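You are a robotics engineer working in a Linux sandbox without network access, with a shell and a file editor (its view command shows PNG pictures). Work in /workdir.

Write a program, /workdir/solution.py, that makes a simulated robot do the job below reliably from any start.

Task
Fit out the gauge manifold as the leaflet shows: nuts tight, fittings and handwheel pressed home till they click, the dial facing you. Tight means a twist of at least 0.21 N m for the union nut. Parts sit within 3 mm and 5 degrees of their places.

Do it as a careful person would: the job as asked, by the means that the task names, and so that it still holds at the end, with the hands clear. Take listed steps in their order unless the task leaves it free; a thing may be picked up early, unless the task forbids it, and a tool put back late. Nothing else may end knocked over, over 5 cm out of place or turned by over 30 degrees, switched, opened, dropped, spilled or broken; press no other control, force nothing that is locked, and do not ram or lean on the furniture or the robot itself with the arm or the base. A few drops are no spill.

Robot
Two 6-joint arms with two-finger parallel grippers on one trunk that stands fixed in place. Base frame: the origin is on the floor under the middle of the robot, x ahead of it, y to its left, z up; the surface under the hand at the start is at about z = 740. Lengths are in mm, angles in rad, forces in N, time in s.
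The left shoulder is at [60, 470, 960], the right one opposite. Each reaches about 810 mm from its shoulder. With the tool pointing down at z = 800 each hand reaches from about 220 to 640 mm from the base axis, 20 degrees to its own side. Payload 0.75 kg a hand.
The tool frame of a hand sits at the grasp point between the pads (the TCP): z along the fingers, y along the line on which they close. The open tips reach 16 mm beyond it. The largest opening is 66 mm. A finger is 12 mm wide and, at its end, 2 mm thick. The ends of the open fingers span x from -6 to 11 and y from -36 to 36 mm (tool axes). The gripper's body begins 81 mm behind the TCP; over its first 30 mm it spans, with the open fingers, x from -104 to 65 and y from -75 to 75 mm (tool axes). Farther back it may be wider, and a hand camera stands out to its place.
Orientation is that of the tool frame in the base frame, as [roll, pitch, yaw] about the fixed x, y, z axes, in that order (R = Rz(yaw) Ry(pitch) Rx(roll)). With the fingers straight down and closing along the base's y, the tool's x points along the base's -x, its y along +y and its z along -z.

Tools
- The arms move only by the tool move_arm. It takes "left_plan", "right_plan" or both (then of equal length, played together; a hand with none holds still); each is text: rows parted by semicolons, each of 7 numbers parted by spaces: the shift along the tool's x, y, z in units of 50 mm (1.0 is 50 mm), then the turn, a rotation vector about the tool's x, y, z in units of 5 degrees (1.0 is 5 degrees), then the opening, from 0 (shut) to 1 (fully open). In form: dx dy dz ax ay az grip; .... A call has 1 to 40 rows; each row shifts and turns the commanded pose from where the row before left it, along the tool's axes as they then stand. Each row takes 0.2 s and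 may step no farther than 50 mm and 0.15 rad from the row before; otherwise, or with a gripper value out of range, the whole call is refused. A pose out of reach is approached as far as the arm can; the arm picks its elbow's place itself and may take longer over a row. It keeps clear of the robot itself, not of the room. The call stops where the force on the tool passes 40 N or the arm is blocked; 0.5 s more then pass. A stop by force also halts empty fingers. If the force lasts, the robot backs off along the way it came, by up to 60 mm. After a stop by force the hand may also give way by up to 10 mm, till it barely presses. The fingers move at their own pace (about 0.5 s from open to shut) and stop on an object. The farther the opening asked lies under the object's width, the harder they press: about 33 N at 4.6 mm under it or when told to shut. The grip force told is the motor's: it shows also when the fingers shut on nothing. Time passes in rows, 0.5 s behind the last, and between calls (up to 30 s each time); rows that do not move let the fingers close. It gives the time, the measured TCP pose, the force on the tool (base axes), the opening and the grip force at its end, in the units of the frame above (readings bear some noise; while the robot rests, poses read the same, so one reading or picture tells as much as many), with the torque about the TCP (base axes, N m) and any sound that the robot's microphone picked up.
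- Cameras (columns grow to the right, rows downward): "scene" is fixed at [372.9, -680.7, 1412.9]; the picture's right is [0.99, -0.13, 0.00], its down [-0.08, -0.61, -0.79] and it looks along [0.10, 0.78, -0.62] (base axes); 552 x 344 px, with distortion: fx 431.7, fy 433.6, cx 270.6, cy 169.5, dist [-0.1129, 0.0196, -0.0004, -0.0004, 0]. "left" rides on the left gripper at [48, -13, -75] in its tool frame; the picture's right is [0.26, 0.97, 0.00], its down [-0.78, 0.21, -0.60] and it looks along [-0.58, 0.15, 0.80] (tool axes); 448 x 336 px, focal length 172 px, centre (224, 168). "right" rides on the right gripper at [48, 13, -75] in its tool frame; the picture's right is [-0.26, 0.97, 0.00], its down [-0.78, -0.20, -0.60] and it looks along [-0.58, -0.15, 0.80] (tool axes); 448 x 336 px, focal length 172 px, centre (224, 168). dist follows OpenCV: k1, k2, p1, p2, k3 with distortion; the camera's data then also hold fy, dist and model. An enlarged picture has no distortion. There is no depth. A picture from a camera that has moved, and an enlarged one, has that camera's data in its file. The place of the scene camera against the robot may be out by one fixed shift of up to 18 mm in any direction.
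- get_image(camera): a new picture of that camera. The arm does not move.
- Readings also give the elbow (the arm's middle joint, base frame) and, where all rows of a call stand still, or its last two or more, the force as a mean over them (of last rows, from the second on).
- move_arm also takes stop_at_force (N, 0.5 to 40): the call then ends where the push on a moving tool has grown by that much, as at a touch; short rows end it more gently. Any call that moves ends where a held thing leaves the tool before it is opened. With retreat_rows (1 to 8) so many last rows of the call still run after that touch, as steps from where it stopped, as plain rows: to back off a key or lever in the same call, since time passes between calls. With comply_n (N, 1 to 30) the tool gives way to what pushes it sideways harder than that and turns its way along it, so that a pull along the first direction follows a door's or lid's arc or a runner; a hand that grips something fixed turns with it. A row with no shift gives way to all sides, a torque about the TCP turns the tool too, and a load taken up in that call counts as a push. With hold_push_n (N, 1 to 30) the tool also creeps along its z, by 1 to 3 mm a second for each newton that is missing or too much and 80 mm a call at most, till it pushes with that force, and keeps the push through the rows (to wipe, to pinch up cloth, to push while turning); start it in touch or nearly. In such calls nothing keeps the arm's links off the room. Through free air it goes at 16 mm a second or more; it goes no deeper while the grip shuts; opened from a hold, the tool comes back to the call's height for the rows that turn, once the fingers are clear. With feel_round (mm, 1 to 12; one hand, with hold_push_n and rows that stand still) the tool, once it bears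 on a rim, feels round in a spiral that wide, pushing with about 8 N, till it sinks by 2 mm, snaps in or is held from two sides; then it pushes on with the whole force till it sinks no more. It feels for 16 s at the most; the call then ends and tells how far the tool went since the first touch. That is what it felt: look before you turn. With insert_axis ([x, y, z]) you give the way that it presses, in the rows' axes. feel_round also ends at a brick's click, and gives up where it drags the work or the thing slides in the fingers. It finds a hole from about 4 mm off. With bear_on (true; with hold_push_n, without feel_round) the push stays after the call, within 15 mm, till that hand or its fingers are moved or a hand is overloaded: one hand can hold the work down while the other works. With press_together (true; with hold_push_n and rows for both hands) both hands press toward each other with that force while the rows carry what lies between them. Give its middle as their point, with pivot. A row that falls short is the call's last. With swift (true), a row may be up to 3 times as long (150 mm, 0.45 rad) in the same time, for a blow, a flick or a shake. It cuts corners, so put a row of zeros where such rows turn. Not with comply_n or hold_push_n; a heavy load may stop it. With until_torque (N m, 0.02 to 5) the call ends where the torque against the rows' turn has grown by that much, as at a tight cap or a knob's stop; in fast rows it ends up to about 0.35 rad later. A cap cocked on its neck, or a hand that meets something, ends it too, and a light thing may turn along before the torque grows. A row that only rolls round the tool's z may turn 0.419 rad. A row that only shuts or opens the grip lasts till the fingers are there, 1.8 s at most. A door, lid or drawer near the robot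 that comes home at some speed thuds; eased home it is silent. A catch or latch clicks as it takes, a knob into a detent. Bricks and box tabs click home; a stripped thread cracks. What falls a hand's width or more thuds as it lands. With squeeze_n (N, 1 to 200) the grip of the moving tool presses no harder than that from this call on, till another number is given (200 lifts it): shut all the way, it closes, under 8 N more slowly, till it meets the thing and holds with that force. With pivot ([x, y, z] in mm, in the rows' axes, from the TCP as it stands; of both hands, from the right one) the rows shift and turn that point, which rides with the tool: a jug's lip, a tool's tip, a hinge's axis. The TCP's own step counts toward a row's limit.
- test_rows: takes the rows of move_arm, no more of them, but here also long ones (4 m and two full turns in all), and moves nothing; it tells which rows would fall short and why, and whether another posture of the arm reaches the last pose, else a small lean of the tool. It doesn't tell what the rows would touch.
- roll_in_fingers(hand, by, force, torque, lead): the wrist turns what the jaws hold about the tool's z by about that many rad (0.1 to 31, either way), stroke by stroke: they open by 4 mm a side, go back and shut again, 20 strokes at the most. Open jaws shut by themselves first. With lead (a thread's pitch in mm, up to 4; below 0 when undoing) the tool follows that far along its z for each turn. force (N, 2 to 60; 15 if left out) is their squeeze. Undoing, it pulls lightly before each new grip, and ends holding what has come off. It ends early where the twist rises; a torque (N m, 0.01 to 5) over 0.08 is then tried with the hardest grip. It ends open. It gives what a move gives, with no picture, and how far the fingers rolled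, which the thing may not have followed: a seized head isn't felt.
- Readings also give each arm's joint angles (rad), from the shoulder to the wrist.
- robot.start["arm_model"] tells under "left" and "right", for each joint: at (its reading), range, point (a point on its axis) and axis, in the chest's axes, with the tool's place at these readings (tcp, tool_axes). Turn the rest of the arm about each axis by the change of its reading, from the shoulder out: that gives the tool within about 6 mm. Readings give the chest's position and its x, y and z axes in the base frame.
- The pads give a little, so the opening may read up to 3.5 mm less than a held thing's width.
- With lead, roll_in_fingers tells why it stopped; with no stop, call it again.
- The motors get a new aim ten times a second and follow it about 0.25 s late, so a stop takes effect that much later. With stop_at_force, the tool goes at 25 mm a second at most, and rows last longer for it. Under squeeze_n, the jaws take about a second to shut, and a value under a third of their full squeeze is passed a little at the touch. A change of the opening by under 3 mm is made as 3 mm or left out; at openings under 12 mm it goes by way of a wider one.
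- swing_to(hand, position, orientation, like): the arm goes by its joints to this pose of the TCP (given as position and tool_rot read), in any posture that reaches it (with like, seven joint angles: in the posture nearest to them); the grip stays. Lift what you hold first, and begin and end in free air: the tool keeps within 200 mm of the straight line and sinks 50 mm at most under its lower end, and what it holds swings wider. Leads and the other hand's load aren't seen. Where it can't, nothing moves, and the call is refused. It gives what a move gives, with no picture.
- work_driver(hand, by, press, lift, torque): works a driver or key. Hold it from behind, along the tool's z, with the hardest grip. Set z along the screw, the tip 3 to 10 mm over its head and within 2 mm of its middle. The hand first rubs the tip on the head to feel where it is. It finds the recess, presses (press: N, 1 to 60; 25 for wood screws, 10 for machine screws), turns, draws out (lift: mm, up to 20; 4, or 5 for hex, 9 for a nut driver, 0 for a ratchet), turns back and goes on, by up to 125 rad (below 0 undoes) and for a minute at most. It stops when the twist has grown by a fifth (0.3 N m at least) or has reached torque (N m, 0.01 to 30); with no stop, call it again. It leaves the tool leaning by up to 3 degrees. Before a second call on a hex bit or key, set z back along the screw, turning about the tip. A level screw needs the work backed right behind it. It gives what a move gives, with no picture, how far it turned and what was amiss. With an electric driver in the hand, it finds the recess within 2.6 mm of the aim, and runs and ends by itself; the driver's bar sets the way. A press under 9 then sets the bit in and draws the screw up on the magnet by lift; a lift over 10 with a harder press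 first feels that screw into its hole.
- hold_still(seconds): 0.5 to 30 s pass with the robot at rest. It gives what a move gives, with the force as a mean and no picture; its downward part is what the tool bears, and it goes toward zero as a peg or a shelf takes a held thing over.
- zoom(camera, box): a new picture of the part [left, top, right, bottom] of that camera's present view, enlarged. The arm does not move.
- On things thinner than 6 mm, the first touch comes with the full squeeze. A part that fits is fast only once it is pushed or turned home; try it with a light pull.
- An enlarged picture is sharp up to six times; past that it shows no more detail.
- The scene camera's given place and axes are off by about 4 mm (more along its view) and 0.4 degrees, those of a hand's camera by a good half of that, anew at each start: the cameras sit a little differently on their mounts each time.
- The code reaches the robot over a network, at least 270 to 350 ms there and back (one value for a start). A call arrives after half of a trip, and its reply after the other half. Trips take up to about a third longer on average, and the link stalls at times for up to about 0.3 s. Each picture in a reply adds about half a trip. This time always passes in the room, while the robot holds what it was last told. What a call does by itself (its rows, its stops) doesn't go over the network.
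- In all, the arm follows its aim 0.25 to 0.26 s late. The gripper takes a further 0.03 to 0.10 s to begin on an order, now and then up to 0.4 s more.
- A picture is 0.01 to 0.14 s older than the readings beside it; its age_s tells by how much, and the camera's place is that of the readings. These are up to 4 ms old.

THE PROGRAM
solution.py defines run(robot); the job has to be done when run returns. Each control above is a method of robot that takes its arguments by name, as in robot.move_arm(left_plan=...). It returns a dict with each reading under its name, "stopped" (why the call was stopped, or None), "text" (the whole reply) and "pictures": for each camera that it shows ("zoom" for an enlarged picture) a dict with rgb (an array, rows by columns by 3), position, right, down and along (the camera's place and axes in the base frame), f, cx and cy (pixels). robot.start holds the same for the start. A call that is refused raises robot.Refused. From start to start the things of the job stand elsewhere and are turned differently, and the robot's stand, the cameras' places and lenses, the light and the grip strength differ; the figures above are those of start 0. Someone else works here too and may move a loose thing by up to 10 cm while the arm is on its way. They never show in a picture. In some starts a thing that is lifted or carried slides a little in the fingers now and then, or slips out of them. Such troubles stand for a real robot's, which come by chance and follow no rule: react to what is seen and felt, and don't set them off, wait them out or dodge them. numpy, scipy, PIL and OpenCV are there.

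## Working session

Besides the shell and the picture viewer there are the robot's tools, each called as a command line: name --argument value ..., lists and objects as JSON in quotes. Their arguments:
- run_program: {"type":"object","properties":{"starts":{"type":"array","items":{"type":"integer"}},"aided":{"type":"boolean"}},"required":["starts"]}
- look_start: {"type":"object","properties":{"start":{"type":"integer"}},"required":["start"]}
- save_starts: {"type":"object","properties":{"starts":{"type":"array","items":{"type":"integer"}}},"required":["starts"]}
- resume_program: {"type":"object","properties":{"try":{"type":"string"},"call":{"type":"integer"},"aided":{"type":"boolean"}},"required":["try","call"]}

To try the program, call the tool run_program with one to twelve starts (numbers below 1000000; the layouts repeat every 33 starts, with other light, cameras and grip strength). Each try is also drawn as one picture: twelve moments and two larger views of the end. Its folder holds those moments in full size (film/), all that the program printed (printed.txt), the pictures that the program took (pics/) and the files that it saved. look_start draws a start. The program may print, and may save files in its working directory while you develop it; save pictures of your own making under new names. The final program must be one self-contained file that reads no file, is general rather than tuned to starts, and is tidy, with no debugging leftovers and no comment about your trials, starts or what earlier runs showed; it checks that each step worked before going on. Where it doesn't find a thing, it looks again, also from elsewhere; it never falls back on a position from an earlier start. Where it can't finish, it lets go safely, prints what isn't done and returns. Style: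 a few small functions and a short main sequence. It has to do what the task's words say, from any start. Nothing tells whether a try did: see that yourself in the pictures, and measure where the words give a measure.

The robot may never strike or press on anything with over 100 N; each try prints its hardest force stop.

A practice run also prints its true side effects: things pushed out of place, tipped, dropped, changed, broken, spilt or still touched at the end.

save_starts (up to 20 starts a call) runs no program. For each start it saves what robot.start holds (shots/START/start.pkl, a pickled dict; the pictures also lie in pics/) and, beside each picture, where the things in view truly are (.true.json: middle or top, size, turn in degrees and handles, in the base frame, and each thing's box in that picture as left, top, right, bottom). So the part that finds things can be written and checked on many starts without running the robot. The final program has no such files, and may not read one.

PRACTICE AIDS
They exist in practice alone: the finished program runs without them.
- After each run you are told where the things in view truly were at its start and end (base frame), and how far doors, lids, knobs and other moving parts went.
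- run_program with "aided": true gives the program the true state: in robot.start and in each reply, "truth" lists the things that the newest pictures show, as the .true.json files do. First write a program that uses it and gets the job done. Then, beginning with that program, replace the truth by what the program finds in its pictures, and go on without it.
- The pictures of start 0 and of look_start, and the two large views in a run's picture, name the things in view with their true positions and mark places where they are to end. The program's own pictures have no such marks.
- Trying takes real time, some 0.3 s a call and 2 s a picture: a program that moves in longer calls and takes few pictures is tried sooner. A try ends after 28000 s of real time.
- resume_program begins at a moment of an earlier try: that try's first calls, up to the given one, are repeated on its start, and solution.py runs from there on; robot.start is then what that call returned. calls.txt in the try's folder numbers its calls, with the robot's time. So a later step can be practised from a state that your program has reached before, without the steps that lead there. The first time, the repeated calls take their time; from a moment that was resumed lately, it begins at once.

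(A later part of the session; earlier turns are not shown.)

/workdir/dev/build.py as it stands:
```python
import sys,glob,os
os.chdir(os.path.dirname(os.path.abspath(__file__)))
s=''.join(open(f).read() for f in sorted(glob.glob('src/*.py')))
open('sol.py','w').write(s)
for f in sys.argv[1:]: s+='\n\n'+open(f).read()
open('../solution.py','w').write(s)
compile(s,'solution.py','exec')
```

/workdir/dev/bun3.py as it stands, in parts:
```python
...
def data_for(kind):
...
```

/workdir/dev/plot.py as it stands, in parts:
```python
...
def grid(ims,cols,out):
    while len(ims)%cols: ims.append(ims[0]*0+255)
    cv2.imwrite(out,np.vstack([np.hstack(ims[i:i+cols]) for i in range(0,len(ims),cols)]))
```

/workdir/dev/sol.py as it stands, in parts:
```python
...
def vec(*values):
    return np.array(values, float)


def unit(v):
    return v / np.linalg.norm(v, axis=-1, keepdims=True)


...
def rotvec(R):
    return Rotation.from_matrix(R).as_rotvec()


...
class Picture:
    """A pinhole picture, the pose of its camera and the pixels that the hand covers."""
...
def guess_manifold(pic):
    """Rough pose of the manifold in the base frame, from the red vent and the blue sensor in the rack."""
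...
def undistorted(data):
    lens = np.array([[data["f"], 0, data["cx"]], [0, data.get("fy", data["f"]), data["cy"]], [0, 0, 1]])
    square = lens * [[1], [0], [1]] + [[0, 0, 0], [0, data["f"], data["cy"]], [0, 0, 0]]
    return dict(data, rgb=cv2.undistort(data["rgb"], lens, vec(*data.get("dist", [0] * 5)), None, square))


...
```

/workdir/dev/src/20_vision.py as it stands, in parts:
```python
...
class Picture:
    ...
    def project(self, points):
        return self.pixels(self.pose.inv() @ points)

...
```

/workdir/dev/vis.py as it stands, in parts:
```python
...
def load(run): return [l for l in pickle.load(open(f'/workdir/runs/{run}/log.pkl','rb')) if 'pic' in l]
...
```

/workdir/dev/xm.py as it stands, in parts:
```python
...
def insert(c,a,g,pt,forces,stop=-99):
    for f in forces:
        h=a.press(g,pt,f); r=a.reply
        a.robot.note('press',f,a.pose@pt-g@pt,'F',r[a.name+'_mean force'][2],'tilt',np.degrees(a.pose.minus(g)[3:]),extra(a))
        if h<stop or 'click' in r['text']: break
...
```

```bash
cd /workdir/runs; ls; ls 029_start14 029_start14/pics | head -60; cat 029_start14/log.txt; cut -c1-260 029_start15/log.txt | head -120
```

```text
002_start0
003_start0
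004_start0
005_start0
005_start6
005_start8
006_start0
007_start0
007_start6
008_start0
009_start0
010_start0
011_start6
012_start6
013_start6
014_start6
015_start6
016_start6
017_start6
018_start6
019_start6
020_start5
021_start5
022_start5
023_start5
024_start5
025_start6
026_start5
027_start0
027_start3
027_start7
028_start1
028_start10
028_start12
028_start2
028_start8
028_start9
029_start0
029_start14
029_start15
029_start7
029_start14:
calls.txt
film
film.png
log.txt
looks
pics
printed.txt
solution.py
spy.txt

029_start14/pics:
000_left.json
000_left.png
000_right.json
000_right.png
000_scene.json
000_scene.png
001_zoom.json
001_zoom.png
005_zoom.json
005_zoom.png
009_scene.json
009_scene.png
011_left.json
011_left.png
013_left.json
013_left.png
016_left.json
016_left.png
018_left.json
018_left.png
021_left.json
021_left.png
023_right.json
023_right.png
026_left.json
026_left.png
028_left.json
028_left.png
031_left.json
031_left.png
033_left.json
033_left.png
036_left.json
036_left.png
039_left.json
039_left.png
041_left.json
041_left.png
044_left.json
044_left.png
046_left.json
046_left.png
049_left.json
049_left.png
052_left.json
052_left.png
054_left.json
054_left.png
#49 !! Failed the left arm could not make out the manifold
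#50 END real 50s
#17 calibrated left [0.6,0.4,-0.4,-1.6,-0.9,2.2]
#28 calibrated right [0.8,0.2,-0.2,-1.9,1.1,3.1]
#31 spot [-75.4,14.5] nut n91 s0.86 [-70.8,12.3,-0.9] tilt 0 missing ['ferrule', 'nut', 'handwheel']
#32 spot [-80.0,137.0] ferrule n76 s0.95 [-75.2,133.7,0.5] tilt 0 missing ['ferrule', 'nut', 'handwheel']
#33 spot [-55.1,-63.6] nut n89 s0.89 [-51.5,-61.6,-1.5] tilt 0 missing ['ferrule', 'nut', 'handwheel']
#34 spot [54.6,5.8] ferrule n71 s0.89 [55.1,2.3,0.4] tilt 0 missing ['ferrule', 'nut', 'handwheel']
#35 spot [49.3,-53.9] ferrule n70 s0.88 [50.4,-54.9,0.3] tilt 0 missing ['ferrule', 'nut', 'handwheel']
#36 spot [183.7,30.7] handwheel n40 s0.31 [202.2,8.9,0.1] tilt 0 missing ['ferrule', 'nut', 'handwheel']
#40 spot [-133.6,-131.2] nut n91 s0.85 [-138.3,-131.4,0.8] tilt 0 missing ['ferrule', 'nut', 'handwheel']
#41 spot [-176.7,-212.9] nut n83 s0.91 [-181.4,-210.2,1.1] tilt 0 missing ['ferrule', 'handwheel']
#42 spot [-157.4,-65.3] handwheel n124 s0.88 [-142.9,-59.5,1.7] tilt 1 missing ['ferrule']
#43 spot [-204.3,239.6] handwheel n14 s0.14 [-191.5,241.2,-0.0] tilt 0 missing ['ferrule']
#47 spot [219.6,-49.1] handwheel n60 s0.41 [212.4,-43.9,-0.5] tilt 0 missing ['ferrule']
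#48 spot [224.6,-13.7] handwheel n70 s0.58 [207.9,-14.1,0.1] tilt 0 missing ['ferrule']
#49 spot [225.5,-131.4] handwheel n61 s0.41 [221.1,-113.5,0.1] tilt 0 missing ['ferrule']
#50 spot [220.2,-168.6] handwheel n57 s0.38 [226.5,-144.4,0.1] tilt 0 missing ['ferrule']
#51 spot [28.8,59.7] handwheel n36 s0.51 [22.8,84.1,0.1] tilt 0 missing ['ferrule']
#55 spot [-66.0,203.6] ferrule n78 s0.97 [-61.8,200.7,0.0] tilt 0 missing []
#55 searched [('v', '[110.0,-110.0]'), ('d', '[110.0,-40.0]'), ('h', '[110.0,30.0]'), ('s', '[110.0,100.0]'), ('n', '[-70.8,12.3]'), ('f', '[-75.2,133.7]'), ('n', '[-51.5,-61.6]'), ('f', '[55.1,2.3]'), ('f', '[50.4,-54.9]'), ('n', '[-138.3,-131.4]'), ('n', '[-
#55 STEP 0 ferrule dial real 53s
#55 CARRY ferrule [-61.8,200.7,0.0] tilt 0 left cost 11 tool 4/4 to [0.0,120.0,51.7]
#59 look ferrule n71 s0.90 True at [-61.9,201.5,-0.1] moved [-0.2,0.8,-0.2] tilt 0.3 
#66 hand ferrule n44 s0.80 moved(tool) [-2.6,0.3,1.8] [-0.9,-2.7,0.0] w 14.7
#69 hand ferrule n47 s0.82 moved(tool) [0.7,0.0,-0.9] [-0.4,0.9,0.0] w 14.7
#79 push True 2.4@0/0.9 1.8@0/0.8 1.6@0/0.6 0.9@1/0.3 0.8@1/0.5 0.5@2/0.8 -0.9@3/0.8
#83 look ferrule n61 s0.98 True at [-0.5,119.5,51.8] moved [-0.5,-0.5,0.1] tilt 2.1 
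#83 carried True
#83 STEP 1 ferrule sensor real 78s
#83 CARRY ferrule [-75.2,133.7,0.5] tilt 0 left cost 25 tool 18/18 to [0.0,54.0,51.7]
#86 look ferrule n77 s0.96 True at [-75.5,134.8,0.2] moved [-0.3,1.1,-0.3] tilt 0.3 
#91 hand ferrule n45 s0.75 moved(tool) [-2.1,0.5,4.2] [0.0,5.4,-0.1] w 14.7
#94 hand ferrule n46 s0.77 moved(tool) [0.1,0.1,0.1] [-0.4,1.0,0.2] w 14.7
#113 push True 6.8@0/1.1 2.3@1/1.6 2.1@1/0.3 1.5@2/0.7 1.7@2/1.0 1.2@3/0.8 1.2@3/1.1 1.1@4/1.1 1.1@5/1.1 1.2@6/1.4 1.0@8/1.3 0.7@10/1.4 0.7@12/1.0 1.2@15/0.8 0.5@19/0.8 0.2@19/1.0
#117 look ferrule n60 s0.98 True at [-0.9,53.8,51.1] moved [-0.9,-0.2,-0.6] tilt 7.4 
#117 carried False
#117 CARRY ferrule [50.4,-54.9,0.3] tilt 0 right cost 26 tool 10/10 to [0.0,54.0,51.7]
#121 look ferrule n64 s0.93 True at [49.3,-55.6,0.4] moved [-1.1,-0.7,0.1] tilt 0.3 
#127 hand ferrule n42 s0.74 moved(tool) [-1.1,-0.2,3.0] [0.1,-2.4,-0.0] w 14.7
#130 hand ferrule n51 s0.88 moved(tool) [0.6,0.1,-0.7] [0.0,0.9,-0.0] w 14.7
#141 settle 10 [-0.6,-1.4,-3.5]
#145 push False 9.7@0/0.5 9.5@1/0.6 9.4@2/0.6 9.5@3/0.5
#149 hand ferrule n43 s0.77 moved(tool) [0.5,0.1,-1.3] [-0.0,-0.3,-0.0] w 14.7
#159 settle 10 [-1.2,-0.7,-3.7]
#163 push False 10.0@0/1.5 10.0@1/1.3 10.3@2/1.0 10.0@3/1.0
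#167 hand ferrule n44 s0.81 moved(tool) [1.3,0.2,-1.9] [-0.4,3.7,0.1] w 14.7
#177 settle 10 [-1.3,-1.8,-3.8]
#184 push False 10.4@0/2.2 9.3@1/1.2 8.8@1/0.8 8.7@1/1.3 8.5@2/1.0 7.6@3/1.8 7.4@3/1.8
#188 hand ferrule n41 s0.76 moved(tool) [-3.0,-0.7,1.3] [0.6,6.8,-0.1] w 14.7
#189 !! Upset stopped in row 3 (right hand): the force on the tool passed its limit at 53 N (the readings are from after the stop); the commanded pose is now the measured one
#189 recover 
#192 hand ferrule n32 s0.48 moved(tool) [-4.3,-0.5,-8.0] [-0.8,8.0,0.8] w 15.4
#194 push True 0.1@0/0.7
#199 CARRY ferrule [-149.5,49.5,0.1] tilt 0 right cost 25 tool 18/18 to [0.0,54.0,51.7]
#202 look ferrule n72 s0.91 True at [-152.9,44.3,-0.1] moved [-3.4,-5.1,-0.2] tilt 0.1 
#202 !! Upset the ferrule has shifted
#202 recover 
#204 CARRY ferrule [-152.9,44.3,-0.1] tilt 0 right cost 25 tool 18/18 to [0.0,54.0,51.7]
#207 look ferrule n75 s0.95 True at [-152.6,44.5,0.4] moved [0.3,0.2,0.5] tilt 0.5 
#216 hand ferrule n46 s0.77 moved(tool) [0.9,0.1,-0.3] [0.1,1.0,-0.0] w 14.7
#219 hand ferrule n49 s0.79 moved(tool) [-1.6,-0.5,3.5] [-0.2,6.2,0.1] w 14.7
#242 push True 4.8@0/1.1 2.5@0/2.4 1.8@0/2.4 2.0@0/2.1 2.2@1/0.6 1.7@2/0.6 1.7@2/0.6 1.7@3/0.8 1.6@4/1.0 1.6@5/1.7 1.5@6/1.7 1.4@8/1.6 1.5@10/1.7 1.4@12/2.1 1.4@15/3.5 -0.9@19/7.6
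#246 look ferrule n9 s0.47 False at [-0.4,52.9,49.2] moved [-0.4,-1.1,-2.5] tilt 0.9 
#246 carried False
#249 look ferrule n9 s0.47 False at [-0.5,52.8,48.8] moved [-0.5,-1.2,-2.9] tilt 0.8 
#250 spot [-80.8,240.3] ferrule n62 s0.86 [-84.4,244.3,10.5] tilt 90 missing []
#250 searched [('v', '[110.0,-110.0]'), ('d', '[110.0,-40.0]'), ('h', '[110.0,30.0]'), ('s', '[110.0,100.0]'), ('n', '[-70.8,12.3]'), ('f', '[-0.9,53.8]'), ('n', '[-51.5,-61.6]'), ('f', '[55.1,2.3]'), ('n', '[-138.3,-131.4]'), ('n', '[-181.4,-210.2]'), ('h', '
#250 CARRY ferrule [55.1,2.3,0.4] tilt 0 right cost 27 tool 18/18 to [0.0,54.0,51.7]
#253 look ferrule n74 s0.94 True at [54.3,1.8,-0.1] moved [-0.8,-0.6,-0.5] tilt 0.3 
#259 hand ferrule n47 s0.78 moved(tool) [-2.0,-0.5,3.5] [0.2,2.4,-0.1] w 15.0
#262 hand ferrule n50 s0.85 moved(tool) [0.3,-0.1,-0.0] [0.1,3.7,-0.0] w 15.0
#273 settle 10 [-0.9,-0.5,-3.0]
#278 push False 9.3@0/0.9 8.5@1/1.7 8.4@1/1.5 8.4@2/1.5 8.7@3/2.0
#282 hand ferrule n43 s0.74 moved(tool) [-3.2,-0.3,2.2] [0.3,-8.2,-0.1] w 14.7
#292 settle 10 [-0.2,0.7,-0.7]
#296 push False 6.3@0/1.4 6.1@1/1.5 6.0@2/1.3 6.1@3/1.5
#300 hand ferrule n44 s0.76 moved(tool) [-0.5,-0.1,0.5] [-0.4,-0.1,0.3] w 14.7
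#312 push False 5.9@0/0.3 5.4@0/0.4 5.4@0/0.4 5.3@1/0.5 5.2@2/0.5 5.2@3/0.8
#316 hand ferrule n36 s0.65 moved(tool) [0.1,0.2,-2.1] [0.6,-9.6,-0.2] w 14.7
#324 push False 6.4@0/0.4 5.9@1/1.4 5.3@1/1.8 5.4@1/1.7 5.4@2/1.7 5.4@3/1.7
#328 hand ferrule n39 s0.57 moved(tool) [-2.3,-0.4,11.8] [-0.2,-6.2,0.2] w 14.7
#336 push False 6.6@0/0.9 5.9@1/0.9 5.4@1/1.2 5.6@1/1.2 5.3@2/1.2 5.4@3/1.2
#340 hand ferrule n38 s0.58 moved(tool) [1.9,-0.0,6.6] [0.2,7.7,-0.1] w 14.7
#349 push False 5.5@0/0.5 5.5@0/0.6 5.4@1/0.3 5.2@2/0.4 5.6@3/0.5
#351 !! Upset the ferrule does not go in
#351 recover 
#354 hand ferrule n38 s0.67 moved(tool) [-1.0,0.3,-2.0] [-0.0,-16.5,-0.1] w 14.7
#360 push True 2.5@0/1.0 1.1@1/0.6 0.8@1/0.6 -2.5@2/1.6
#365 CARRY ferrule [-150.8,49.2,-2.3] tilt 0 right cost 25 tool 18/18 to [0.0,54.0,51.7]
#368 look ferrule n71 s0.90 True at [-153.3,48.4,-0.4] moved [-2.5,-0.9,1.9] tilt 0.6 
#374 hand ferrule n44 s0.75 moved(tool) [0.2,-0.1,-0.4] [-0.0,0.3,0.0] w 14.7
#377 hand ferrule n47 s0.77 moved(tool) [-1.3,-0.4,2.9] [0.6,5.9,-0.2] w 14.7
#389 settle 10 [-1.1,-0.7,-3.0]
#394 push False 9.2@0/1.5 8.6@1/1.5 8.4@1/0.6 8.2@2/0.5 8.2@3/0.7
#398 hand ferrule n36 s0.49 moved(tool) [0.9,-0.1,8.1] [0.0,-27.5,-0.1] w 14.7
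#408 settle 10 [-1.2,-0.4,-1.7]
#412 push False 8.0@0/1.3 8.1@1/1.1 7.7@2/1.3 7.8@3/1.0
#416 hand ferrule n45 s0.75 moved(tool) [-1.3,-0.4,0.4] [0.8,-3.6,-0.3] w 14.7
#426 settle 10 [-0.7,-0.6,-1.7]
#431 push False 7.7@0/0.9 7.5@1/0.8 7.4@2/0.7 6.2@3/0.9 6.1@3/1.0
#435 hand ferrule n41 s0.63 moved(tool) [-1.5,-0.3,9.0] [-0.5,-4.0,0.3] w 14.7
#445 settle 10 [-1.0,0.8,-0.1]
#450 push False 5.6@0/1.6 6.0@0/1.7 5.9@1/1.8 5.6@2/1.4 5.9@3/1.4
#454 hand ferrule n45 s0.71 moved(tool) [2.5,0.2,2.2] [-0.5,2.1,0.2] w 14.7
#464 settle 10 [-1.4,-0.1,2.8]
#470 push False 3.2@0/1.3 3.2@0/1.0 3.4@1/1.0 2.9@2/1.1 3.2@2/1.0 3.3@3/0.8
#474 hand ferrule n40 s0.71 moved(tool) [-3.8,-0.2,-4.0] [0.7,-8.4,-0.2] w 14.7
#485 settle 10 [1.1,-0.9,4.9]
#487 push True 0.7@0/1.2 0.2@0/2.4
#491 look ferrule n24 s0.41 False at [-0.4,53.3,51.7] moved [-0.4,-0.7,-0.0] tilt 1.9 
#491 carried False
#494 look ferrule n24 s0.41 False at [0.1,53.1,51.3] moved [0.1,-0.9,-0.4] tilt 0.8 
#495 spot [51.4,243.3] ferrule n82 s0.90 [63.0,249.7,12.1] tilt 92 missing []
#495 searched [('v', '[110.0,-110.0]'), ('d', '[110.0,-40.0]'), ('h', '[110.0,30.0]'), ('s', '[110.0,100.0]'), ('n', '[-70.8,12.3]'), ('f', '[-0.9,53.8]'), ('n', '[-51.5,-61.6]'), ('n', '[-138.3,-131.4]'), ('n', '[-181.4,-210.2]'), ('h', '[-142.9,-59.5]'), ('f
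#495 CARRY ferrule [-0.9,53.8,51.1] tilt 7 right cost 41 tool 14/20 to [0.0,54.0,51.7]
#498 look ferrule n30 s0.48 False at [-0.8,53.8,52.1] moved [0.1,0.0,1.0] tilt 9.0 
#498 !! Upset the ferrule is not where it was
#498 recover 
#503 look ferrule n35 s0.56 False at [-0.7,53.4,52.0] moved [0.2,-0.4,0.9] tilt 10.8 
#504 spot [186.1,75.5] ferrule n51 s0.66 [189.9,65.8,8.4] tilt 90 missing ['ferrule']
#505 spot [141.0,-164.8] nut n12 s0.92 [165.1,-158.2,0.2] tilt 0 missing ['ferrule']
```

View /workdir/start0/pics/000_scene.png

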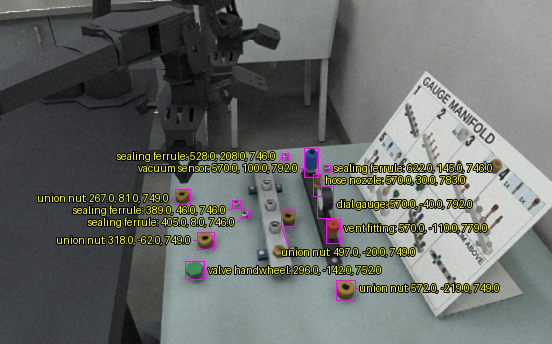

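```bash
cd /workdir/dev; cat plot.py | head -40; python3 -c "
import cv2,sys
from plot import grid
d='/workdir/runs/029_start14/pics/'
ims=[cv2.resize(cv2.imread(d+f),(552,380)) for f in ['009_scene.png','011_left.png','013_left.png','016_left.png','018_left.png','021_left.png','023_right.png','026_left.png','028_left.png']]
grid(ims,3,'/tmp/a.png')"; grep -n -A3 '^#' /workdir/runs/029_start14/spy.txt | grep -E '#|sight' | head -40
```

```text
import numpy as np,cv2
COL=[(200,0,0),(0,0,220),(0,150,0),(0,140,255),(160,0,160),(90,90,90)]
def panel(series,title='',w=360,h=260,dots=True):
    im=np.full((h,w,3),255,np.uint8)
    X=np.concatenate([s[0] for s in series]);Y=np.concatenate([s[1] for s in series])
    x0,x1,y0,y1=X.min(),X.max()+1e-9,Y.min(),Y.max()+1e-9
    f=lambda x,y:(int(42+(x-x0)/(x1-x0)*(w-52)),int(h-20-(y-y0)/(y1-y0)*(h-40)))
    for t in np.linspace(0,1,5):
        x,y=x0+t*(x1-x0),y0+t*(y1-y0)
        cv2.line(im,f(x,y0),f(x,y1),(225,)*3);cv2.line(im,f(x0,y),f(x1,y),(225,)*3)
        cv2.putText(im,'%.3g'%x,(f(x,y0)[0]-14,h-5),0,0.35,(0,0,0));cv2.putText(im,'%.3g'%y,(1,f(x0,y)[1]+3),0,0.35,(0,0,0))
    for k,(x,y) in enumerate(series):
        P=np.array([f(a,b) for a,b in zip(x,y)],np.int32);cv2.polylines(im,[P],False,COL[k%6],1,cv2.LINE_AA)
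        if dots:
            for p in P: cv2.circle(im,tuple(int(v) for v in p),2,COL[k%6],-1)
    cv2.putText(im,title,(45,13),0,0.45,(0,0,0));return im
def grid(ims,cols,out):
    while len(ims)%cols: ims.append(ims[0]*0+255)
    cv2.imwrite(out,np.vstack([np.hstack(ims[i:i+cols]) for i in range(0,len(ims),cols)]))
1:#1 zoom {'camera': 'left', 'box': [144, 92, 304, 212]}
2:#2 move_arm {'left_plan': '14 rows'}
24:#3 swing_to {'hand': 'left', 'position': [260.0, 400.00000000000006, 980.0], 'orientation': [3.141592653589793, 0.0, 3.141592653589793]}
44:#4 zoom {'camera': 'right', 'box': [144, 92, 304, 212]}
45:#5 move_arm {'right_plan': '19 rows'}
67:#6 swing_to {'hand': 'right', 'position': [260.0, -400.00000000000006, 980.0], 'orientation': [-3.141592653589793, 0.0, -3.141592653589793]}
87:#7 get_image {'camera': 'scene'}
88:#8 move_arm {'left_plan': '7 rows'}
110:#9 get_image {'camera': 'left'}
111:#10 move_arm {'left_plan': '5 rows'}
133:#11 get_image {'camera': 'left'}
134:#12 move_arm {'left_plan': '6 rows'}
156:#13 get_image {'camera': 'left'}
157:#14 move_arm {'left_plan': '7 rows'}
179:#15 get_image {'camera': 'left'}
180:#16 move_arm {'left_plan': '3 rows'}
202:#17 get_image {'camera': 'left'}
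203:#18 move_arm {'right_plan': '7 rows'}
225:#19 get_image {'camera': 'right'}
226:#20 move_arm {'left_plan': '27 rows'}
248:#21 get_image {'camera': 'left'}
249->> sight None
250:#22 move_arm {'left_plan': '11 rows'}
272:#23 get_image {'camera': 'left'}
273->> sight None
274:#24 move_arm {'left_plan': '14 rows'}
296:#25 get_image {'camera': 'left'}
297->> sight None
298:#26 move_arm {'left_plan': '16 rows'}
320:#27 get_image {'camera': 'left'}
321->> sight None
322:#28 move_arm {'left_plan': '9 rows'}
344:#29 get_image {'camera': 'left'}
345->> sight None
346:#30 move_arm {'left_plan': '7 rows'}
368:#31 get_image {'camera': 'left'}
369->> sight None
370:#32 move_arm {'left_plan': '11 rows'}
392:#33 get_image {'camera': 'left'}
393->> sight None
```

View /tmp/a.png

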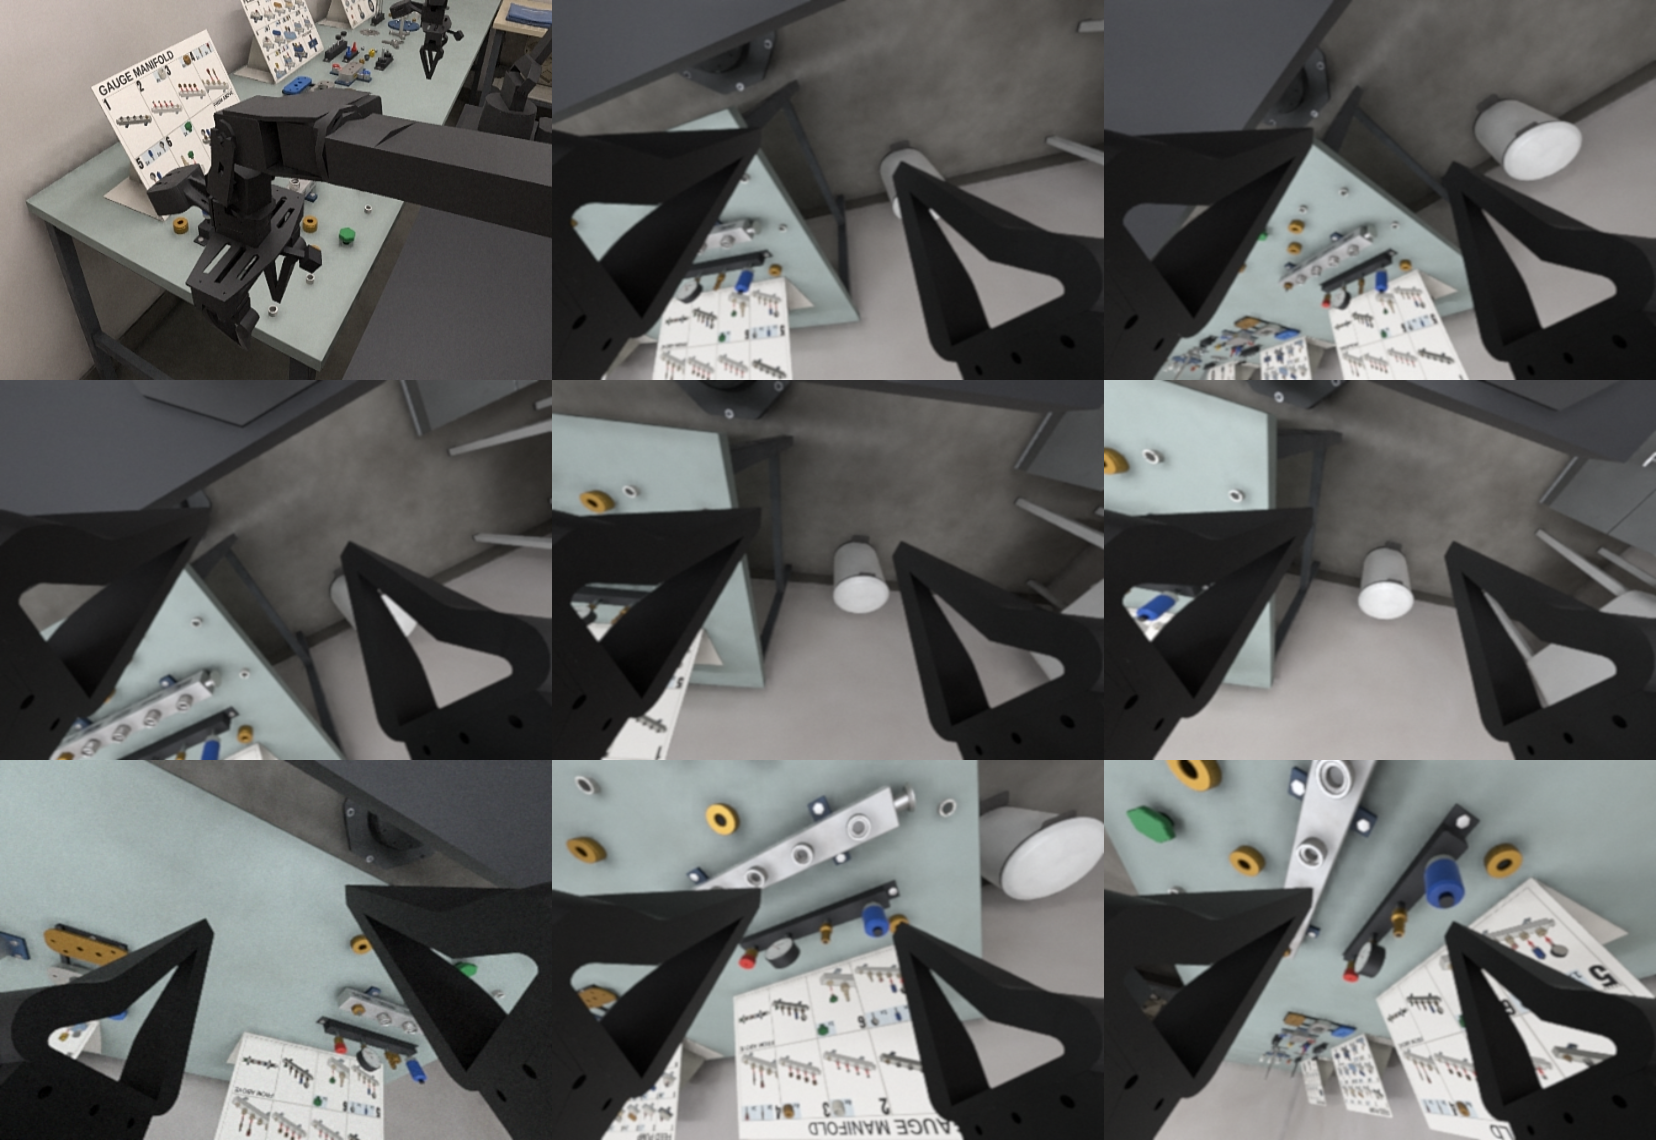

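```bash
cd /workdir/dev; cat vis.py; cat t_seed.py; python3 build.py; cat > /tmp/t.py <<'E'
import sys; sys.path.insert(0,'/workdir/dev')
from sol import *
import json,glob
from PIL import Image
np.set_printoptions(precision=1,suppress=True)
T=json.load(open('/workdir/shots/14/pics/000_scene.true.json'))
print([ (t['name'],t['centre']) for t in (T if isinstance(T,list) else T['things']) if t['name']=='dial gauge'])
for f in sorted(glob.glob('/workdir/runs/029_start14/pics/*.png')):
    if 'zoom' in f: continue
    d=json.load(open(f[:-3]+'json')); d['rgb']=np.array(Image.open(f).convert('RGB'))
    pic=Picture(undistorted(d) if 'scene' in f else d)
    g=guess_manifold(pic)
    print(f[-14:],g and (g.p,np.degrees(rotvec(g.R)[2])))
E
python3 /tmp/t.py
```

```text
import pickle,cv2,numpy as np,sys
sys.path.insert(0,'/workdir/dev')
from sol import *
import sol
from plot import grid
np.set_printoptions(precision=2,suppress=True,linewidth=170)
def load(run): return [l for l in pickle.load(open(f'/workdir/runs/{run}/log.pkl','rb')) if 'pic' in l]
def topic(d):
    p=Picture(dict(rgb=d['rgb'],f=d['f'],cx=d['centre'][0]+.5,cy=d['centre'][1]+.5,right=d['R'][:,0],down=d['R'][:,1],along=d['R'][:,2],position=d['p']))
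    p.covered=d['covered']; return p
def draw(pic,items,text='',s=1.0,crop=None,rot=True):
    im=(255*(pic.rgb[...,::-1]/255.)**0.7).astype(np.uint8); im=cv2.resize(im,None,fx=s,fy=s,interpolation=cv2.INTER_AREA if s<1 else cv2.INTER_CUBIC)
    for kind,pose,col in items:
        e=part_edges(kind,pose.inv()@pic.pose.p); uv=pic.project(pose@e[:,0]); uv=uv[pic.shows(uv)]
        for u,v in (uv+.5)*s-.5: cv2.circle(im,(int(u*16),int(v*16)),14,col,-1,cv2.LINE_AA,4)
    if rot: im=cv2.rotate(im,cv2.ROTATE_180)
    if crop: im=im[:,int(crop[0]*s):int(crop[1]*s)].copy()
    cv2.putText(im,text,(3,12),0,0.42,(0,255,255)); return im
NAMES={'nozzle':'hose','fitting':'vent','gauge':'dial'}
def kind_of(n): n=n.split()[-1]; return NAMES.get(n,n)
from vis import *
import time
ims=[]
q=vec(.3,.2,1.1,.4,.9,-.7); print(inverse(forward(q))-q)
for run in('028_start8','028_start12','028_start9','028_start2','027_start0','027_start3','027_start7'):
    try: L=load(run)
    except Exception: continue
    for i,l in enumerate(L):
        if l['tag']!='survey': continue
        pic=topic(l['pic']); S=fixture_solids()+[s for k,y in SLOTS.items() for s in Part(k,upright([110,y,4])).solids()]
        T=[(kind_of(n),p) for n,p,_,_ in l['truth'] if kind_of(n) in('ferrule','nut','handwheel')]
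        im=draw(pic,[],rot=False); o=[]; hit=set()
        for uv in strange_spots(pic,S):
            p=pic.on_level(uv,10)
            if not(-225<p[0]<240 and -430<p[1]<300 and np.linalg.norm(p-pic.pose.p)<450): continue
            d=[np.hypot(*(t-p)[:2]) for _,t in T]; j=int(np.argmin(d)); ok=d[j]<25
            cv2.circle(im,tuple(map(int,uv)),7,(0,255,0) if ok else (0,0,255),1); o.append(T[j][0][0]+'%.0f'%d[j] if ok else 'X'); hit.add(j if ok else -1)
        miss=[(k[0],p[:2].round()) for j,(k,p) in enumerate(T) if j not in hit and pic.shows(pic.project(p)) and np.linalg.norm(p-pic.pose.p)<450 and not hidden(pic.pose.p,p[None],S)[0]]
        print(run[4:],i,' '.join(o),'| miss',miss if miss else '')
        if miss or o.count('X')>2: ims.append(cv2.rotate(im,cv2.ROTATE_180))
if ims: grid(ims[:9],3,'/tmp/a.png')
[('dial gauge', [570.0, -40.0, 792.0])]
s/000_left.png None
/000_right.png None
/000_scene.png (array([462.2,   3.9, 740. ]), np.float64(0.1877596832053608))
/009_scene.png None
s/011_left.png None
s/013_left.png None
s/016_left.png None
s/018_left.png None
s/021_left.png None
/023_right.png (array([512.3,  14.9, 740. ]), np.float64(-9.091412301327674))
s/026_left.png (array([459.7,   6.7, 740. ]), np.float64(-1.7980193888495175))
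s/028_left.png (array([457.6,  10.1, 740. ]), np.float64(-1.8079773999751902))
s/031_left.png (array([453.2,   9.6, 740. ]), np.float64(-3.3310822742015507))
s/033_left.png None
s/036_left.png None
s/039_left.png (array([459.1,   5.2, 740. ]), np.float64(-1.5695436402008682))
s/041_left.png (array([459.1,   8.9, 740. ]), np.float64(-1.5736619257915156))
s/044_left.png (array([454.5,   9.9, 740. ]), np.float64(-3.889647011818326))
s/046_left.png None
s/049_left.png (array([460.5,   6.2, 740. ]), np.float64(-2.537877581830354))
s/052_left.png (array([456.5,   1.4, 740. ]), np.float64(0.08517699287880348))
s/054_left.png (array([459.8,   8.5, 740. ]), np.float64(-1.6773889712234924))
s/057_left.png (array([456.8,   9.5, 740. ]), np.float64(-4.210891862948934))
s/059_left.png None
s/062_left.png (array([460.1,   6.1, 740. ]), np.float64(-2.897865296640246))
```

```bash
cd /workdir/runs; for s in 0 7; do echo == $s; grep -vE 'spot|searched' 029_start$s/log.txt | cut -c1-230 | head -42; done; cat ../dev/t_fer.py
```

```text
== 0
#17 calibrated left [-1.4,0.5,-0.2,4.4,-0.0,2.5]
#28 calibrated right [-0.3,-0.2,-0.1,1.1,1.6,0.1]
#76 STEP 0 ferrule dial real 75s
#76 CARRY ferrule [-71.0,46.6,0.3] tilt 0 left cost 7 tool 0/0 to [0.0,120.0,51.7]
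#79 look ferrule n69 s0.87 True at [-71.6,46.1,-0.2] moved [-0.6,-0.4,-0.5] tilt 0.6 
#84 hand ferrule n49 s0.91 moved(tool) [-0.6,0.3,1.9] [-0.8,-1.9,-0.0] w 14.7
#87 hand ferrule n47 s0.64 moved(tool) [9.2,-0.0,-0.5] [-0.5,-12.8,-0.1] w 14.7
#95 push True 5.3@0/0.2 1.5@0/1.0 -0.1@0/0.2
#99 look ferrule n60 s0.97 True at [-1.2,120.4,52.9] moved [-1.2,0.4,1.2] tilt 1.4 
#99 carried True
#99 STEP 1 ferrule sensor real 95s
#99 CARRY ferrule [-54.5,8.6,0.2] tilt 0 left cost 13 tool 6/6 to [0.0,54.0,51.7]
#102 look ferrule n71 s0.89 True at [-55.1,7.9,0.0] moved [-0.6,-0.6,-0.1] tilt 0.5 
#107 hand ferrule n48 s0.84 moved(tool) [-1.1,0.4,2.5] [-1.0,-2.5,0.1] w 14.7
#110 hand ferrule n45 s0.79 moved(tool) [-0.1,0.1,-0.0] [-0.2,-0.8,0.0] w 14.7
#121 push True 3.9@0/0.9 3.6@0/0.6 3.1@1/0.6 2.9@1/0.5 0.3@2/0.8
#125 look ferrule n56 s0.92 True at [-1.1,54.7,50.8] moved [-1.1,0.7,-0.9] tilt 10.1 
#125 carried False
#125 CARRY ferrule [68.7,208.1,0.0] tilt 0 left cost 13 tool 6/6 to [0.0,54.0,51.7]
#128 look ferrule n70 s0.89 True at [67.4,207.9,-0.8] moved [-1.3,-0.2,-0.8] tilt 0.3 
#135 hand ferrule n41 s0.75 moved(tool) [-1.5,-0.0,1.0] [-0.2,-1.1,0.0] w 15.0
#138 hand ferrule n41 s0.55 moved(tool) [-0.0,-1.5,15.8] [0.4,-20.4,-0.4] w 15.0
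#149 settle 10 [-1.8,1.5,-3.5]
#153 push False 9.7@0/2.2 9.5@1/2.0 9.4@2/1.1 9.4@3/1.1
#157 hand ferrule n43 s0.78 moved(tool) [-0.4,0.3,0.5] [-0.4,0.0,0.0] w 15.0
#167 settle 10 [-1.1,1.2,-2.4]
#172 push False 8.7@0/1.6 8.6@1/1.3 8.6@2/0.8 7.7@3/0.7 7.4@3/0.3
#176 hand ferrule n48 s0.91 moved(tool) [1.1,-0.1,-3.4] [-0.6,1.1,0.1] w 15.0
#186 settle 10 [-0.7,1.7,-2.3]
#190 push False 8.5@0/1.0 8.5@1/0.3 8.3@2/0.2 8.0@3/0.5
#194 hand ferrule n43 s0.83 moved(tool) [-3.1,0.4,1.0] [0.2,1.3,-0.0] w 14.7
#204 settle 10 [0.9,-2.4,2.1]
#218 push True 3.9@0/2.6 3.9@0/2.6 3.9@1/2.5 3.7@2/2.4 2.8@3/2.4 2.5@3/2.2 2.4@4/2.2 2.4@5/2.2 2.2@6/2.3 2.0@8/2.4 1.4@10/2.2 0.9@10/2.3 0.5@10/2.2 0.2@12/2.3
#222 look ferrule n16 s0.94 False at [-0.4,54.4,48.4] moved [-0.4,0.4,-3.3] tilt 1.4 
#222 carried False
#225 look ferrule n19 s0.90 False at [-0.7,54.4,49.9] moved [-0.7,0.4,-1.8] tilt 0.4 
#226 CARRY ferrule [-55.2,86.5,-0.1] tilt 0 left cost 14 tool 6/6 to [0.0,54.0,51.7]
#229 look ferrule n75 s0.95 True at [-55.1,86.4,-0.4] moved [0.2,-0.0,-0.3] tilt 0.4 
#236 hand ferrule n47 s0.92 moved(tool) [-0.7,0.4,2.1] [-1.0,-2.0,0.1] w 15.0
#239 hand ferrule n38 s0.73 moved(tool) [-0.1,0.1,0.1] [-0.6,0.1,0.0] w 15.0
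#250 settle 10 [-0.1,1.0,-2.1]
#254 push False 8.4@0/0.7 8.5@1/0.8 8.3@2/0.7 8.1@3/0.7
== 7
#17 calibrated left [-1.2,0.3,-0.4,5.1,-0.7,-4.3]
#28 calibrated right [-0.7,0.1,0.1,2.3,1.3,1.5]
#72 STEP 0 ferrule dial real 69s
#72 CARRY ferrule [65.2,155.4,-0.2] tilt 0 left cost 7 tool 0/0 to [0.0,120.0,51.7]
#75 look ferrule n69 s0.88 True at [63.8,154.3,-1.0] moved [-1.3,-1.1,-0.9] tilt 0.3 
#80 hand ferrule n45 s0.83 moved(tool) [-0.5,0.1,0.8] [-0.5,-1.1,-0.0] w 15.1
#83 hand ferrule n52 s0.95 moved(tool) [-0.3,0.1,0.1] [-0.7,-1.5,-0.0] w 15.1
#95 push True 4.5@0/1.8 4.2@0/1.6 3.4@1/1.7 3.1@1/1.4 1.2@2/0.8 0.4@2/0.9 0.4@2/0.9 0.3@3/0.9 -0.3@4/1.0
#99 look ferrule n58 s0.94 True at [-0.2,120.0,52.3] moved [-0.2,0.0,0.6] tilt 2.3 
#99 carried True
#99 STEP 1 ferrule sensor real 89s
#99 CARRY ferrule [-167.0,131.4,0.5] tilt 0 left cost 7 tool 0/0 to [0.0,54.0,51.7]
#102 look ferrule n69 s0.88 True at [-168.2,131.0,-0.2] moved [-1.2,-0.4,-0.7] tilt 0.3 
#108 hand ferrule n45 s0.76 moved(tool) [0.2,-0.1,0.4] [0.0,-0.6,-0.0] w 15.1
#111 hand ferrule n43 s0.75 moved(tool) [2.0,0.0,-2.0] [-0.9,4.6,0.1] w 15.1
#125 push False 4.3@0/0.1 4.2@0/0.2 4.6@1/0.2 4.5@2/0.6 4.6@3/0.4
#129 hand ferrule n54 s0.93 moved(tool) [-2.6,0.2,2.6] [0.3,-6.0,0.1] w 15.1
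#141 push True 5.7@0/0.9 3.8@0/0.6 3.4@0/1.3 2.4@1/1.1 1.2@1/0.9 0.8@1/0.9 0.7@1/1.2 0.2@2/1.2
#145 look ferrule n58 s0.94 True at [0.3,53.6,52.2] moved [0.3,-0.4,0.5] tilt 1.7 
#145 carried True
#145 STEP 2 ferrule vent real 126s
#145 CARRY ferrule [-45.8,180.3,-0.1] tilt 0 left cost 8 tool 2/2 to [0.0,-12.0,51.7]
#148 look ferrule n70 s0.89 True at [-45.8,179.6,-0.7] moved [0.0,-0.7,-0.6] tilt 0.6 
#153 hand ferrule n50 s0.91 moved(tool) [-0.7,0.2,1.6] [-0.8,-2.4,-0.0] w 14.9
#156 hand ferrule n44 s0.66 moved(tool) [5.4,-0.8,-0.0] [0.3,-13.9,-0.1] w 14.9
#175 push True 2.4@0/0.6 1.7@0/0.7 1.3@0/0.5 1.2@1/0.3 0.7@2/0.6 0.7@2/0.4 0.4@3/0.2 0.5@4/0.5 -0.4@5/0.4
#179 look ferrule n57 s0.92 True at [-0.1,-11.2,52.3] moved [-0.1,0.8,0.6] tilt 1.9 
#179 carried True
#179 STEP 3 ferrule hose real 157s
#179 CARRY ferrule [-88.9,24.6,0.2] tilt 0 left cost 20 tool 14/14 to [0.0,-78.0,51.7]
#182 look ferrule n75 s0.95 True at [-89.0,25.1,0.1] moved [-0.1,0.5,-0.1] tilt 0.4 
#189 hand ferrule n44 s0.72 moved(tool) [-1.5,0.5,3.8] [-0.1,6.8,-0.1] w 14.9
#192 hand ferrule n47 s0.77 moved(tool) [0.2,-0.0,-0.2] [-0.1,1.4,0.1] w 14.9
#209 push True 5.0@0/1.5 4.7@0/0.5 2.3@1/0.6 2.3@1/0.6 2.3@2/0.5 2.3@3/0.5 2.3@4/0.8 2.5@5/0.6 2.5@6/0.6 2.5@8/0.7 2.1@10/1.0 2.1@12/1.2 2.0@15/1.3 1.7@19/1.7 -0.2@24/6.1
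#213 look ferrule n30 s0.49 False at [-1.0,-78.5,50.9] moved [-1.0,-0.5,-0.8] tilt 3.1 
#213 carried False
#216 look ferrule n32 s0.53 False at [-1.3,-78.2,50.0] moved [-1.3,-0.2,-1.7] tilt 1.0 
#217 !! Failed no arm can get at the ferrule
#218 END real 197s
from bun3 import *
import time
D=data_for('ferrule'); ims=[]; rng=np.random.default_rng(0)
for pic,pr,sp,_,tag in D:
    t0=time.time(); F=[locate_part(pic,'ferrule',[(pr.nudged(rng.multivariate_normal(np.zeros(6),sp*.3)),sp+spread_of(1,1.5))]) for _ in range(5)]; f=F[0]
    ims.append(draw(pic,[('ferrule',f.pose,(0,255,0))],f'{tag} {f.found} {f.share:.2f}',1.8,(135,315))[110:430])
    print(tag,np.array([f.share for f in F]),'ray',np.array([unit(pr.p-pic.pose.p)@(f.pose.p-pr.p) for f in F]),'tilt',np.array([np.degrees(np.linalg.norm(np.cross(f.pose.R[:,2],pr.R[:,2]))) for f in F]),'%.2fs'%((time.time()-t0)/5))
grid(ims,5,'/tmp/a.png')
```

```bash
cd /workdir/dev; cat bun3.py | head -50; python3 t_fer.py
```

```text
from vis import *
from types import SimpleNamespace as NS
def setp(kind,x):
    p=NS(**x)
    if kind=='ferrule': PROFILES[kind]=([(0,p.rt),(p.z0,p.r),(p.z1,p.r),(12,p.rt)],[(0,p.ri),(12,p.ri)])
    if kind=='nut': PROFILES[kind]=([(p.z0,p.r0),(p.z1,p.r),(18.5,p.rt)],[(0.4,12.3),(18.5,p.ro)])
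    if kind=='handwheel':
        PROFILES[kind]=([(0.3,p.rh),(p.z0,p.rh),(p.z0,p.r),(p.z1,p.r),(24,p.rt)],[]); FURTHER_BODIES[kind]=[(upright(l),[(p.l0,p.rl),(p.l1,p.rl)],[]) for l in ring(0,p.c,6)]
X0=dict(ferrule=dict(r=8,rt=7,z0=1,z1=11,ri=6.1),nut=dict(z0=.6,r0=15.9,z1=17.6,r=15.9,rt=15.3,ro=7.4),handwheel=dict(rh=7.4,z0=14.6,r=15.9,z1=23,rt=15.1,c=12.3,rl=5.4,l0=15.8,l1=22.8))
def raw(kind,eye):
    out=[]
    for frame,profile,rings in [(upright([0,0,0]),*PROFILES[kind])]+FURTHER_BODIES.get(kind,[]):
        e=[circle((0,0,z),r,True,40) for z,r in profile+rings]; ey=frame.inv()@eye
        for (z0,r0),(z1,r1) in zip(profile,profile[1:]):
            if z1-z0>4:
                lv=np.clip((r0+(r1-r0)*(ey[2]-z0)/(z1-z0))/np.hypot(*ey[:2]),-1,1)
                for s in(-1,1): o=rot_z(np.arctan2(ey[1],ey[0])+s*np.arccos(lv))[:,0]; e.append(line(r0*o+z0*UP,r1*o+z1*UP,o,5))
        e=np.concatenate(e); e[:,0]+=frame.p; out.append(e)
    return np.concatenate(out)
def vis_mask(kind,e,eye):
    rays=e[:,:1]+np.r_[0.1,0.7,np.arange(2,80,2)][:,None]*unit(eye-e[:,:1]); ok=np.ones(len(e),bool)
    for frame,profile,_ in [(upright([0,0,0]),*PROFILES[kind])]+FURTHER_BODIES.get(kind,[]):
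        l=frame.inv()@rays; ok&=~(np.hypot(l[...,0],l[...,1])<np.interp(l[...,2],*np.transpose(profile),0,0)-.1).any(1)
    return ok
def data_for(kind):
    D=[]
    for run in('028_start8','028_start12','028_start9','028_start2'):
        try: L=load(run)
        except Exception: continue
        for l in L:
            if l.get('kind')!=kind or l['tag'] not in('over','held','hover'): continue
            pic=topic(l['pic']); tool=Pose(*l['tool']); sd=spin_doubt(kind)
            if 'grasp' in l: pr=tool@Pose(*l['grasp']); sp=spread_in(tool@upright(PAD),pr,[1.5,.5,1],[1,2,1])+spread_of(0,[0,0,sd])
            else: pr=upright([*l['at'][:2],0]); sp=spread_of([2,2,.6],[.3,.3,sd])
            f=locate_part(pic,kind,[(pr,sp)])
            if f.share>.55: D.append([pic,pr,sp,f.pose,l['tag']])
    return D
def solve(kind,D,x):
    keys=list(x); n=len(keys); x0=np.array(list(x.values()))
    for reach in(4,3,3,2.5,2.5,2,2):
        H=np.eye(n)/.5**2; g=H@(x0-np.array(list(x.values()))); blocks=[]
        for d in D:
            pic,pr,sp,pose,_=d; setp(kind,x); eye=pose.inv()@pic.pose.p; e=raw(kind,eye); uv,nm=project_edges(pic,e,pic.pose.inv()@pose); ok=vis_mask(kind,e,eye)&pic.shows(uv)
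            off,st=find_steps(pic.colour,uv[ok],nm[ok],reach); w=np.clip(st/.05,0,1)**2*(st>.012)/(1+(off/1.2)**2)/1.5**2
            f=lambda ee,P:((pic.project(P@ee[ok,0])-uv[ok])*nm[ok]).sum(1)
            Jp=np.array([f(e,pose.nudged(s))/s.sum() for s in np.diag([1e-2]*3+[1e-4]*3)]).T; Jx=[]
            for k in keys: setp(kind,dict(x,**{k:x[k]+.01})); Jx.append(f(raw(kind,eye),pose)/.01)
            Jx=np.array(Jx).T; S=np.linalg.inv(sp); A=Jp.T@(w[:,None]*Jp)+S; B=Jp.T@(w[:,None]*Jx); b=Jp.T@(w*off)-S@pose.minus(pr)
            H+=Jx.T@(w[:,None]*Jx)-B.T@np.linalg.solve(A,B); g+=Jx.T@(w*off)-B.T@np.linalg.solve(A,b); blocks.append((A,B,b))
        dx=np.linalg.solve(H,g); x={k:x[k]+v for k,v in zip(keys,dx)}
over [0.8  0.78 0.79 0.8  0.78] ray [-1.46 -1.37 -1.46 -1.41 -1.4 ] tilt [0.7  0.76 0.68 0.71 0.75] 0.27s
held [0.51 0.49 0.51 0.51 0.5 ] ray [2.02 1.69 2.24 2.17 1.97] tilt [3.26 3.73 3.13 3.02 3.44] 0.26s
over [0.76 0.78 0.72 0.72 0.75] ray [ 0.26  0.47 -0.17  1.19  0.79] tilt [0.65 0.6  0.79 0.53 0.64] 0.27s
held [0.71 0.73 0.71 0.74 0.71] ray [0.17 0.65 0.67 0.77 0.54] tilt [0.73 0.5  0.67 0.26 0.73] 0.26s
hover [0.74 0.76 0.75 0.76 0.78] ray [-1.19  0.24  0.36  0.52  0.03] tilt [3.17 0.78 0.74 0.59 0.81] 0.26s
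over [0.69 0.7  0.7  0.7  0.7 ] ray [ 1.99  1.97 -1.78 -1.86 -1.76] tilt [3.81 3.84 0.7  0.66 0.71] 0.26s
held [0.86 0.87 0.71 0.87 0.87] ray [ 1.37  1.15 -1.82  1.2   1.35] tilt [4.68 4.77 0.41 4.75 4.72] 0.26s
hover [0.84 0.84 0.85 0.86 0.91] ray [1.83 1.62 1.75 1.56 1.59] tilt [4.62 4.78 4.67 4.61 4.68] 0.26s
```

View /tmp/a.png

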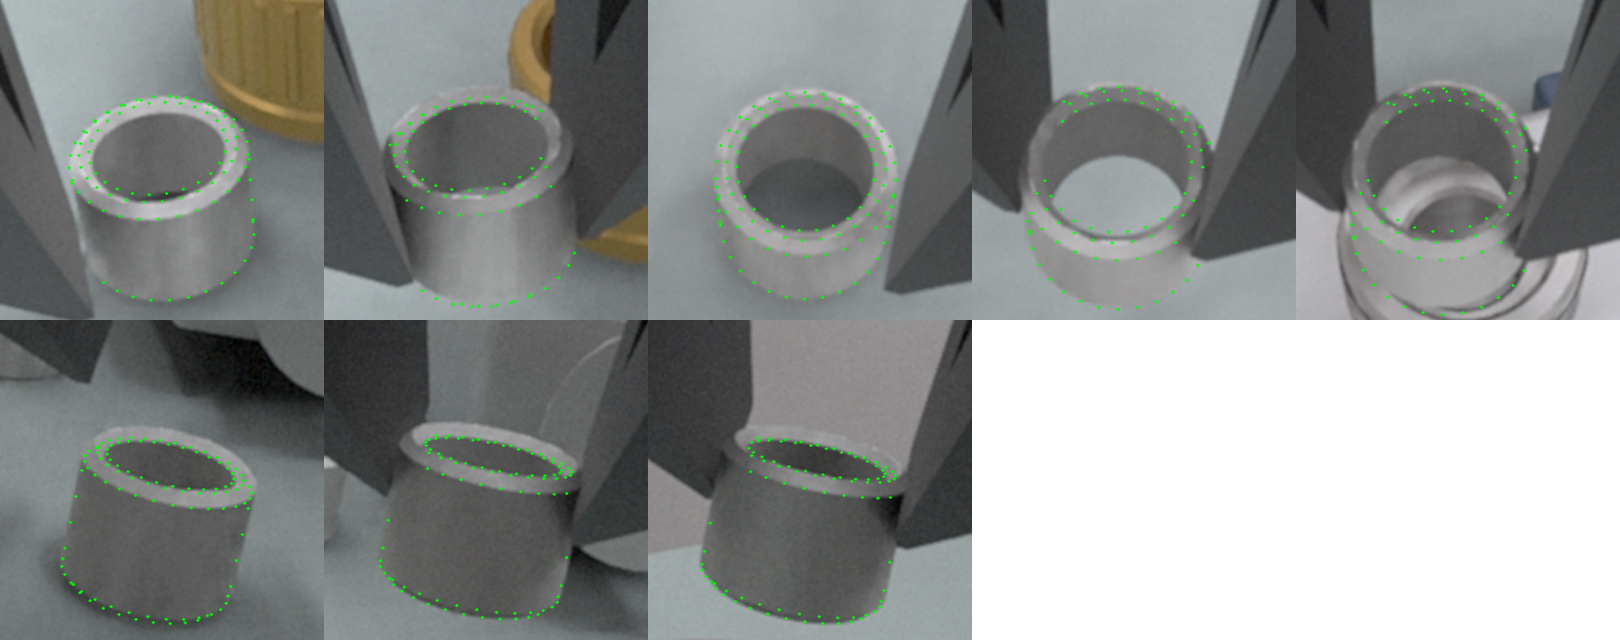

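```bash
cd /workdir/dev; cat > /tmp/t.py <<'E'
import sys; sys.path.insert(0,'/workdir/dev')
from bun3 import *
D=data_for('ferrule'); ims=[]
for i in (0,2,3,5,6,7):
    pic,pr,sp,pose,tag=D[i]
    c=pic.project(pr@vec(0,0,6)); s=pic.f/np.linalg.norm(pr.p-pic.pose.p); h=int(11.5*s)
    im=pic.rgb[int(c[1])-h:int(c[1])+h,int(c[0])-h:int(c[0])+h,::-1]
    im=np.clip((im-np.percentile(im,1))/(np.percentile(im,99.7)-np.percentile(im,1)),0,1)**0.8*255
    ims.append(cv2.rotate(cv2.resize(im.astype(np.uint8),(520,520),interpolation=cv2.INTER_CUBIC),cv2.ROTATE_180))
    print(i,s,np.degrees(np.arccos(unit(pic.pose.p-pr@vec(0,0,12))@pr.R[:,2])))
grid(ims,3,'/tmp/a.png')
E
python3 /tmp/t.py
```

```text
0 5.7087082979142565 49.658568530396714
2 5.662734695715329 27.273108487891506
3 6.026163693655547 27.728921733628876
5 5.6065968276731875 69.73300415417457
6 6.141465379663361 75.32833662786948
7 6.215501509122144 75.36527903570529
```

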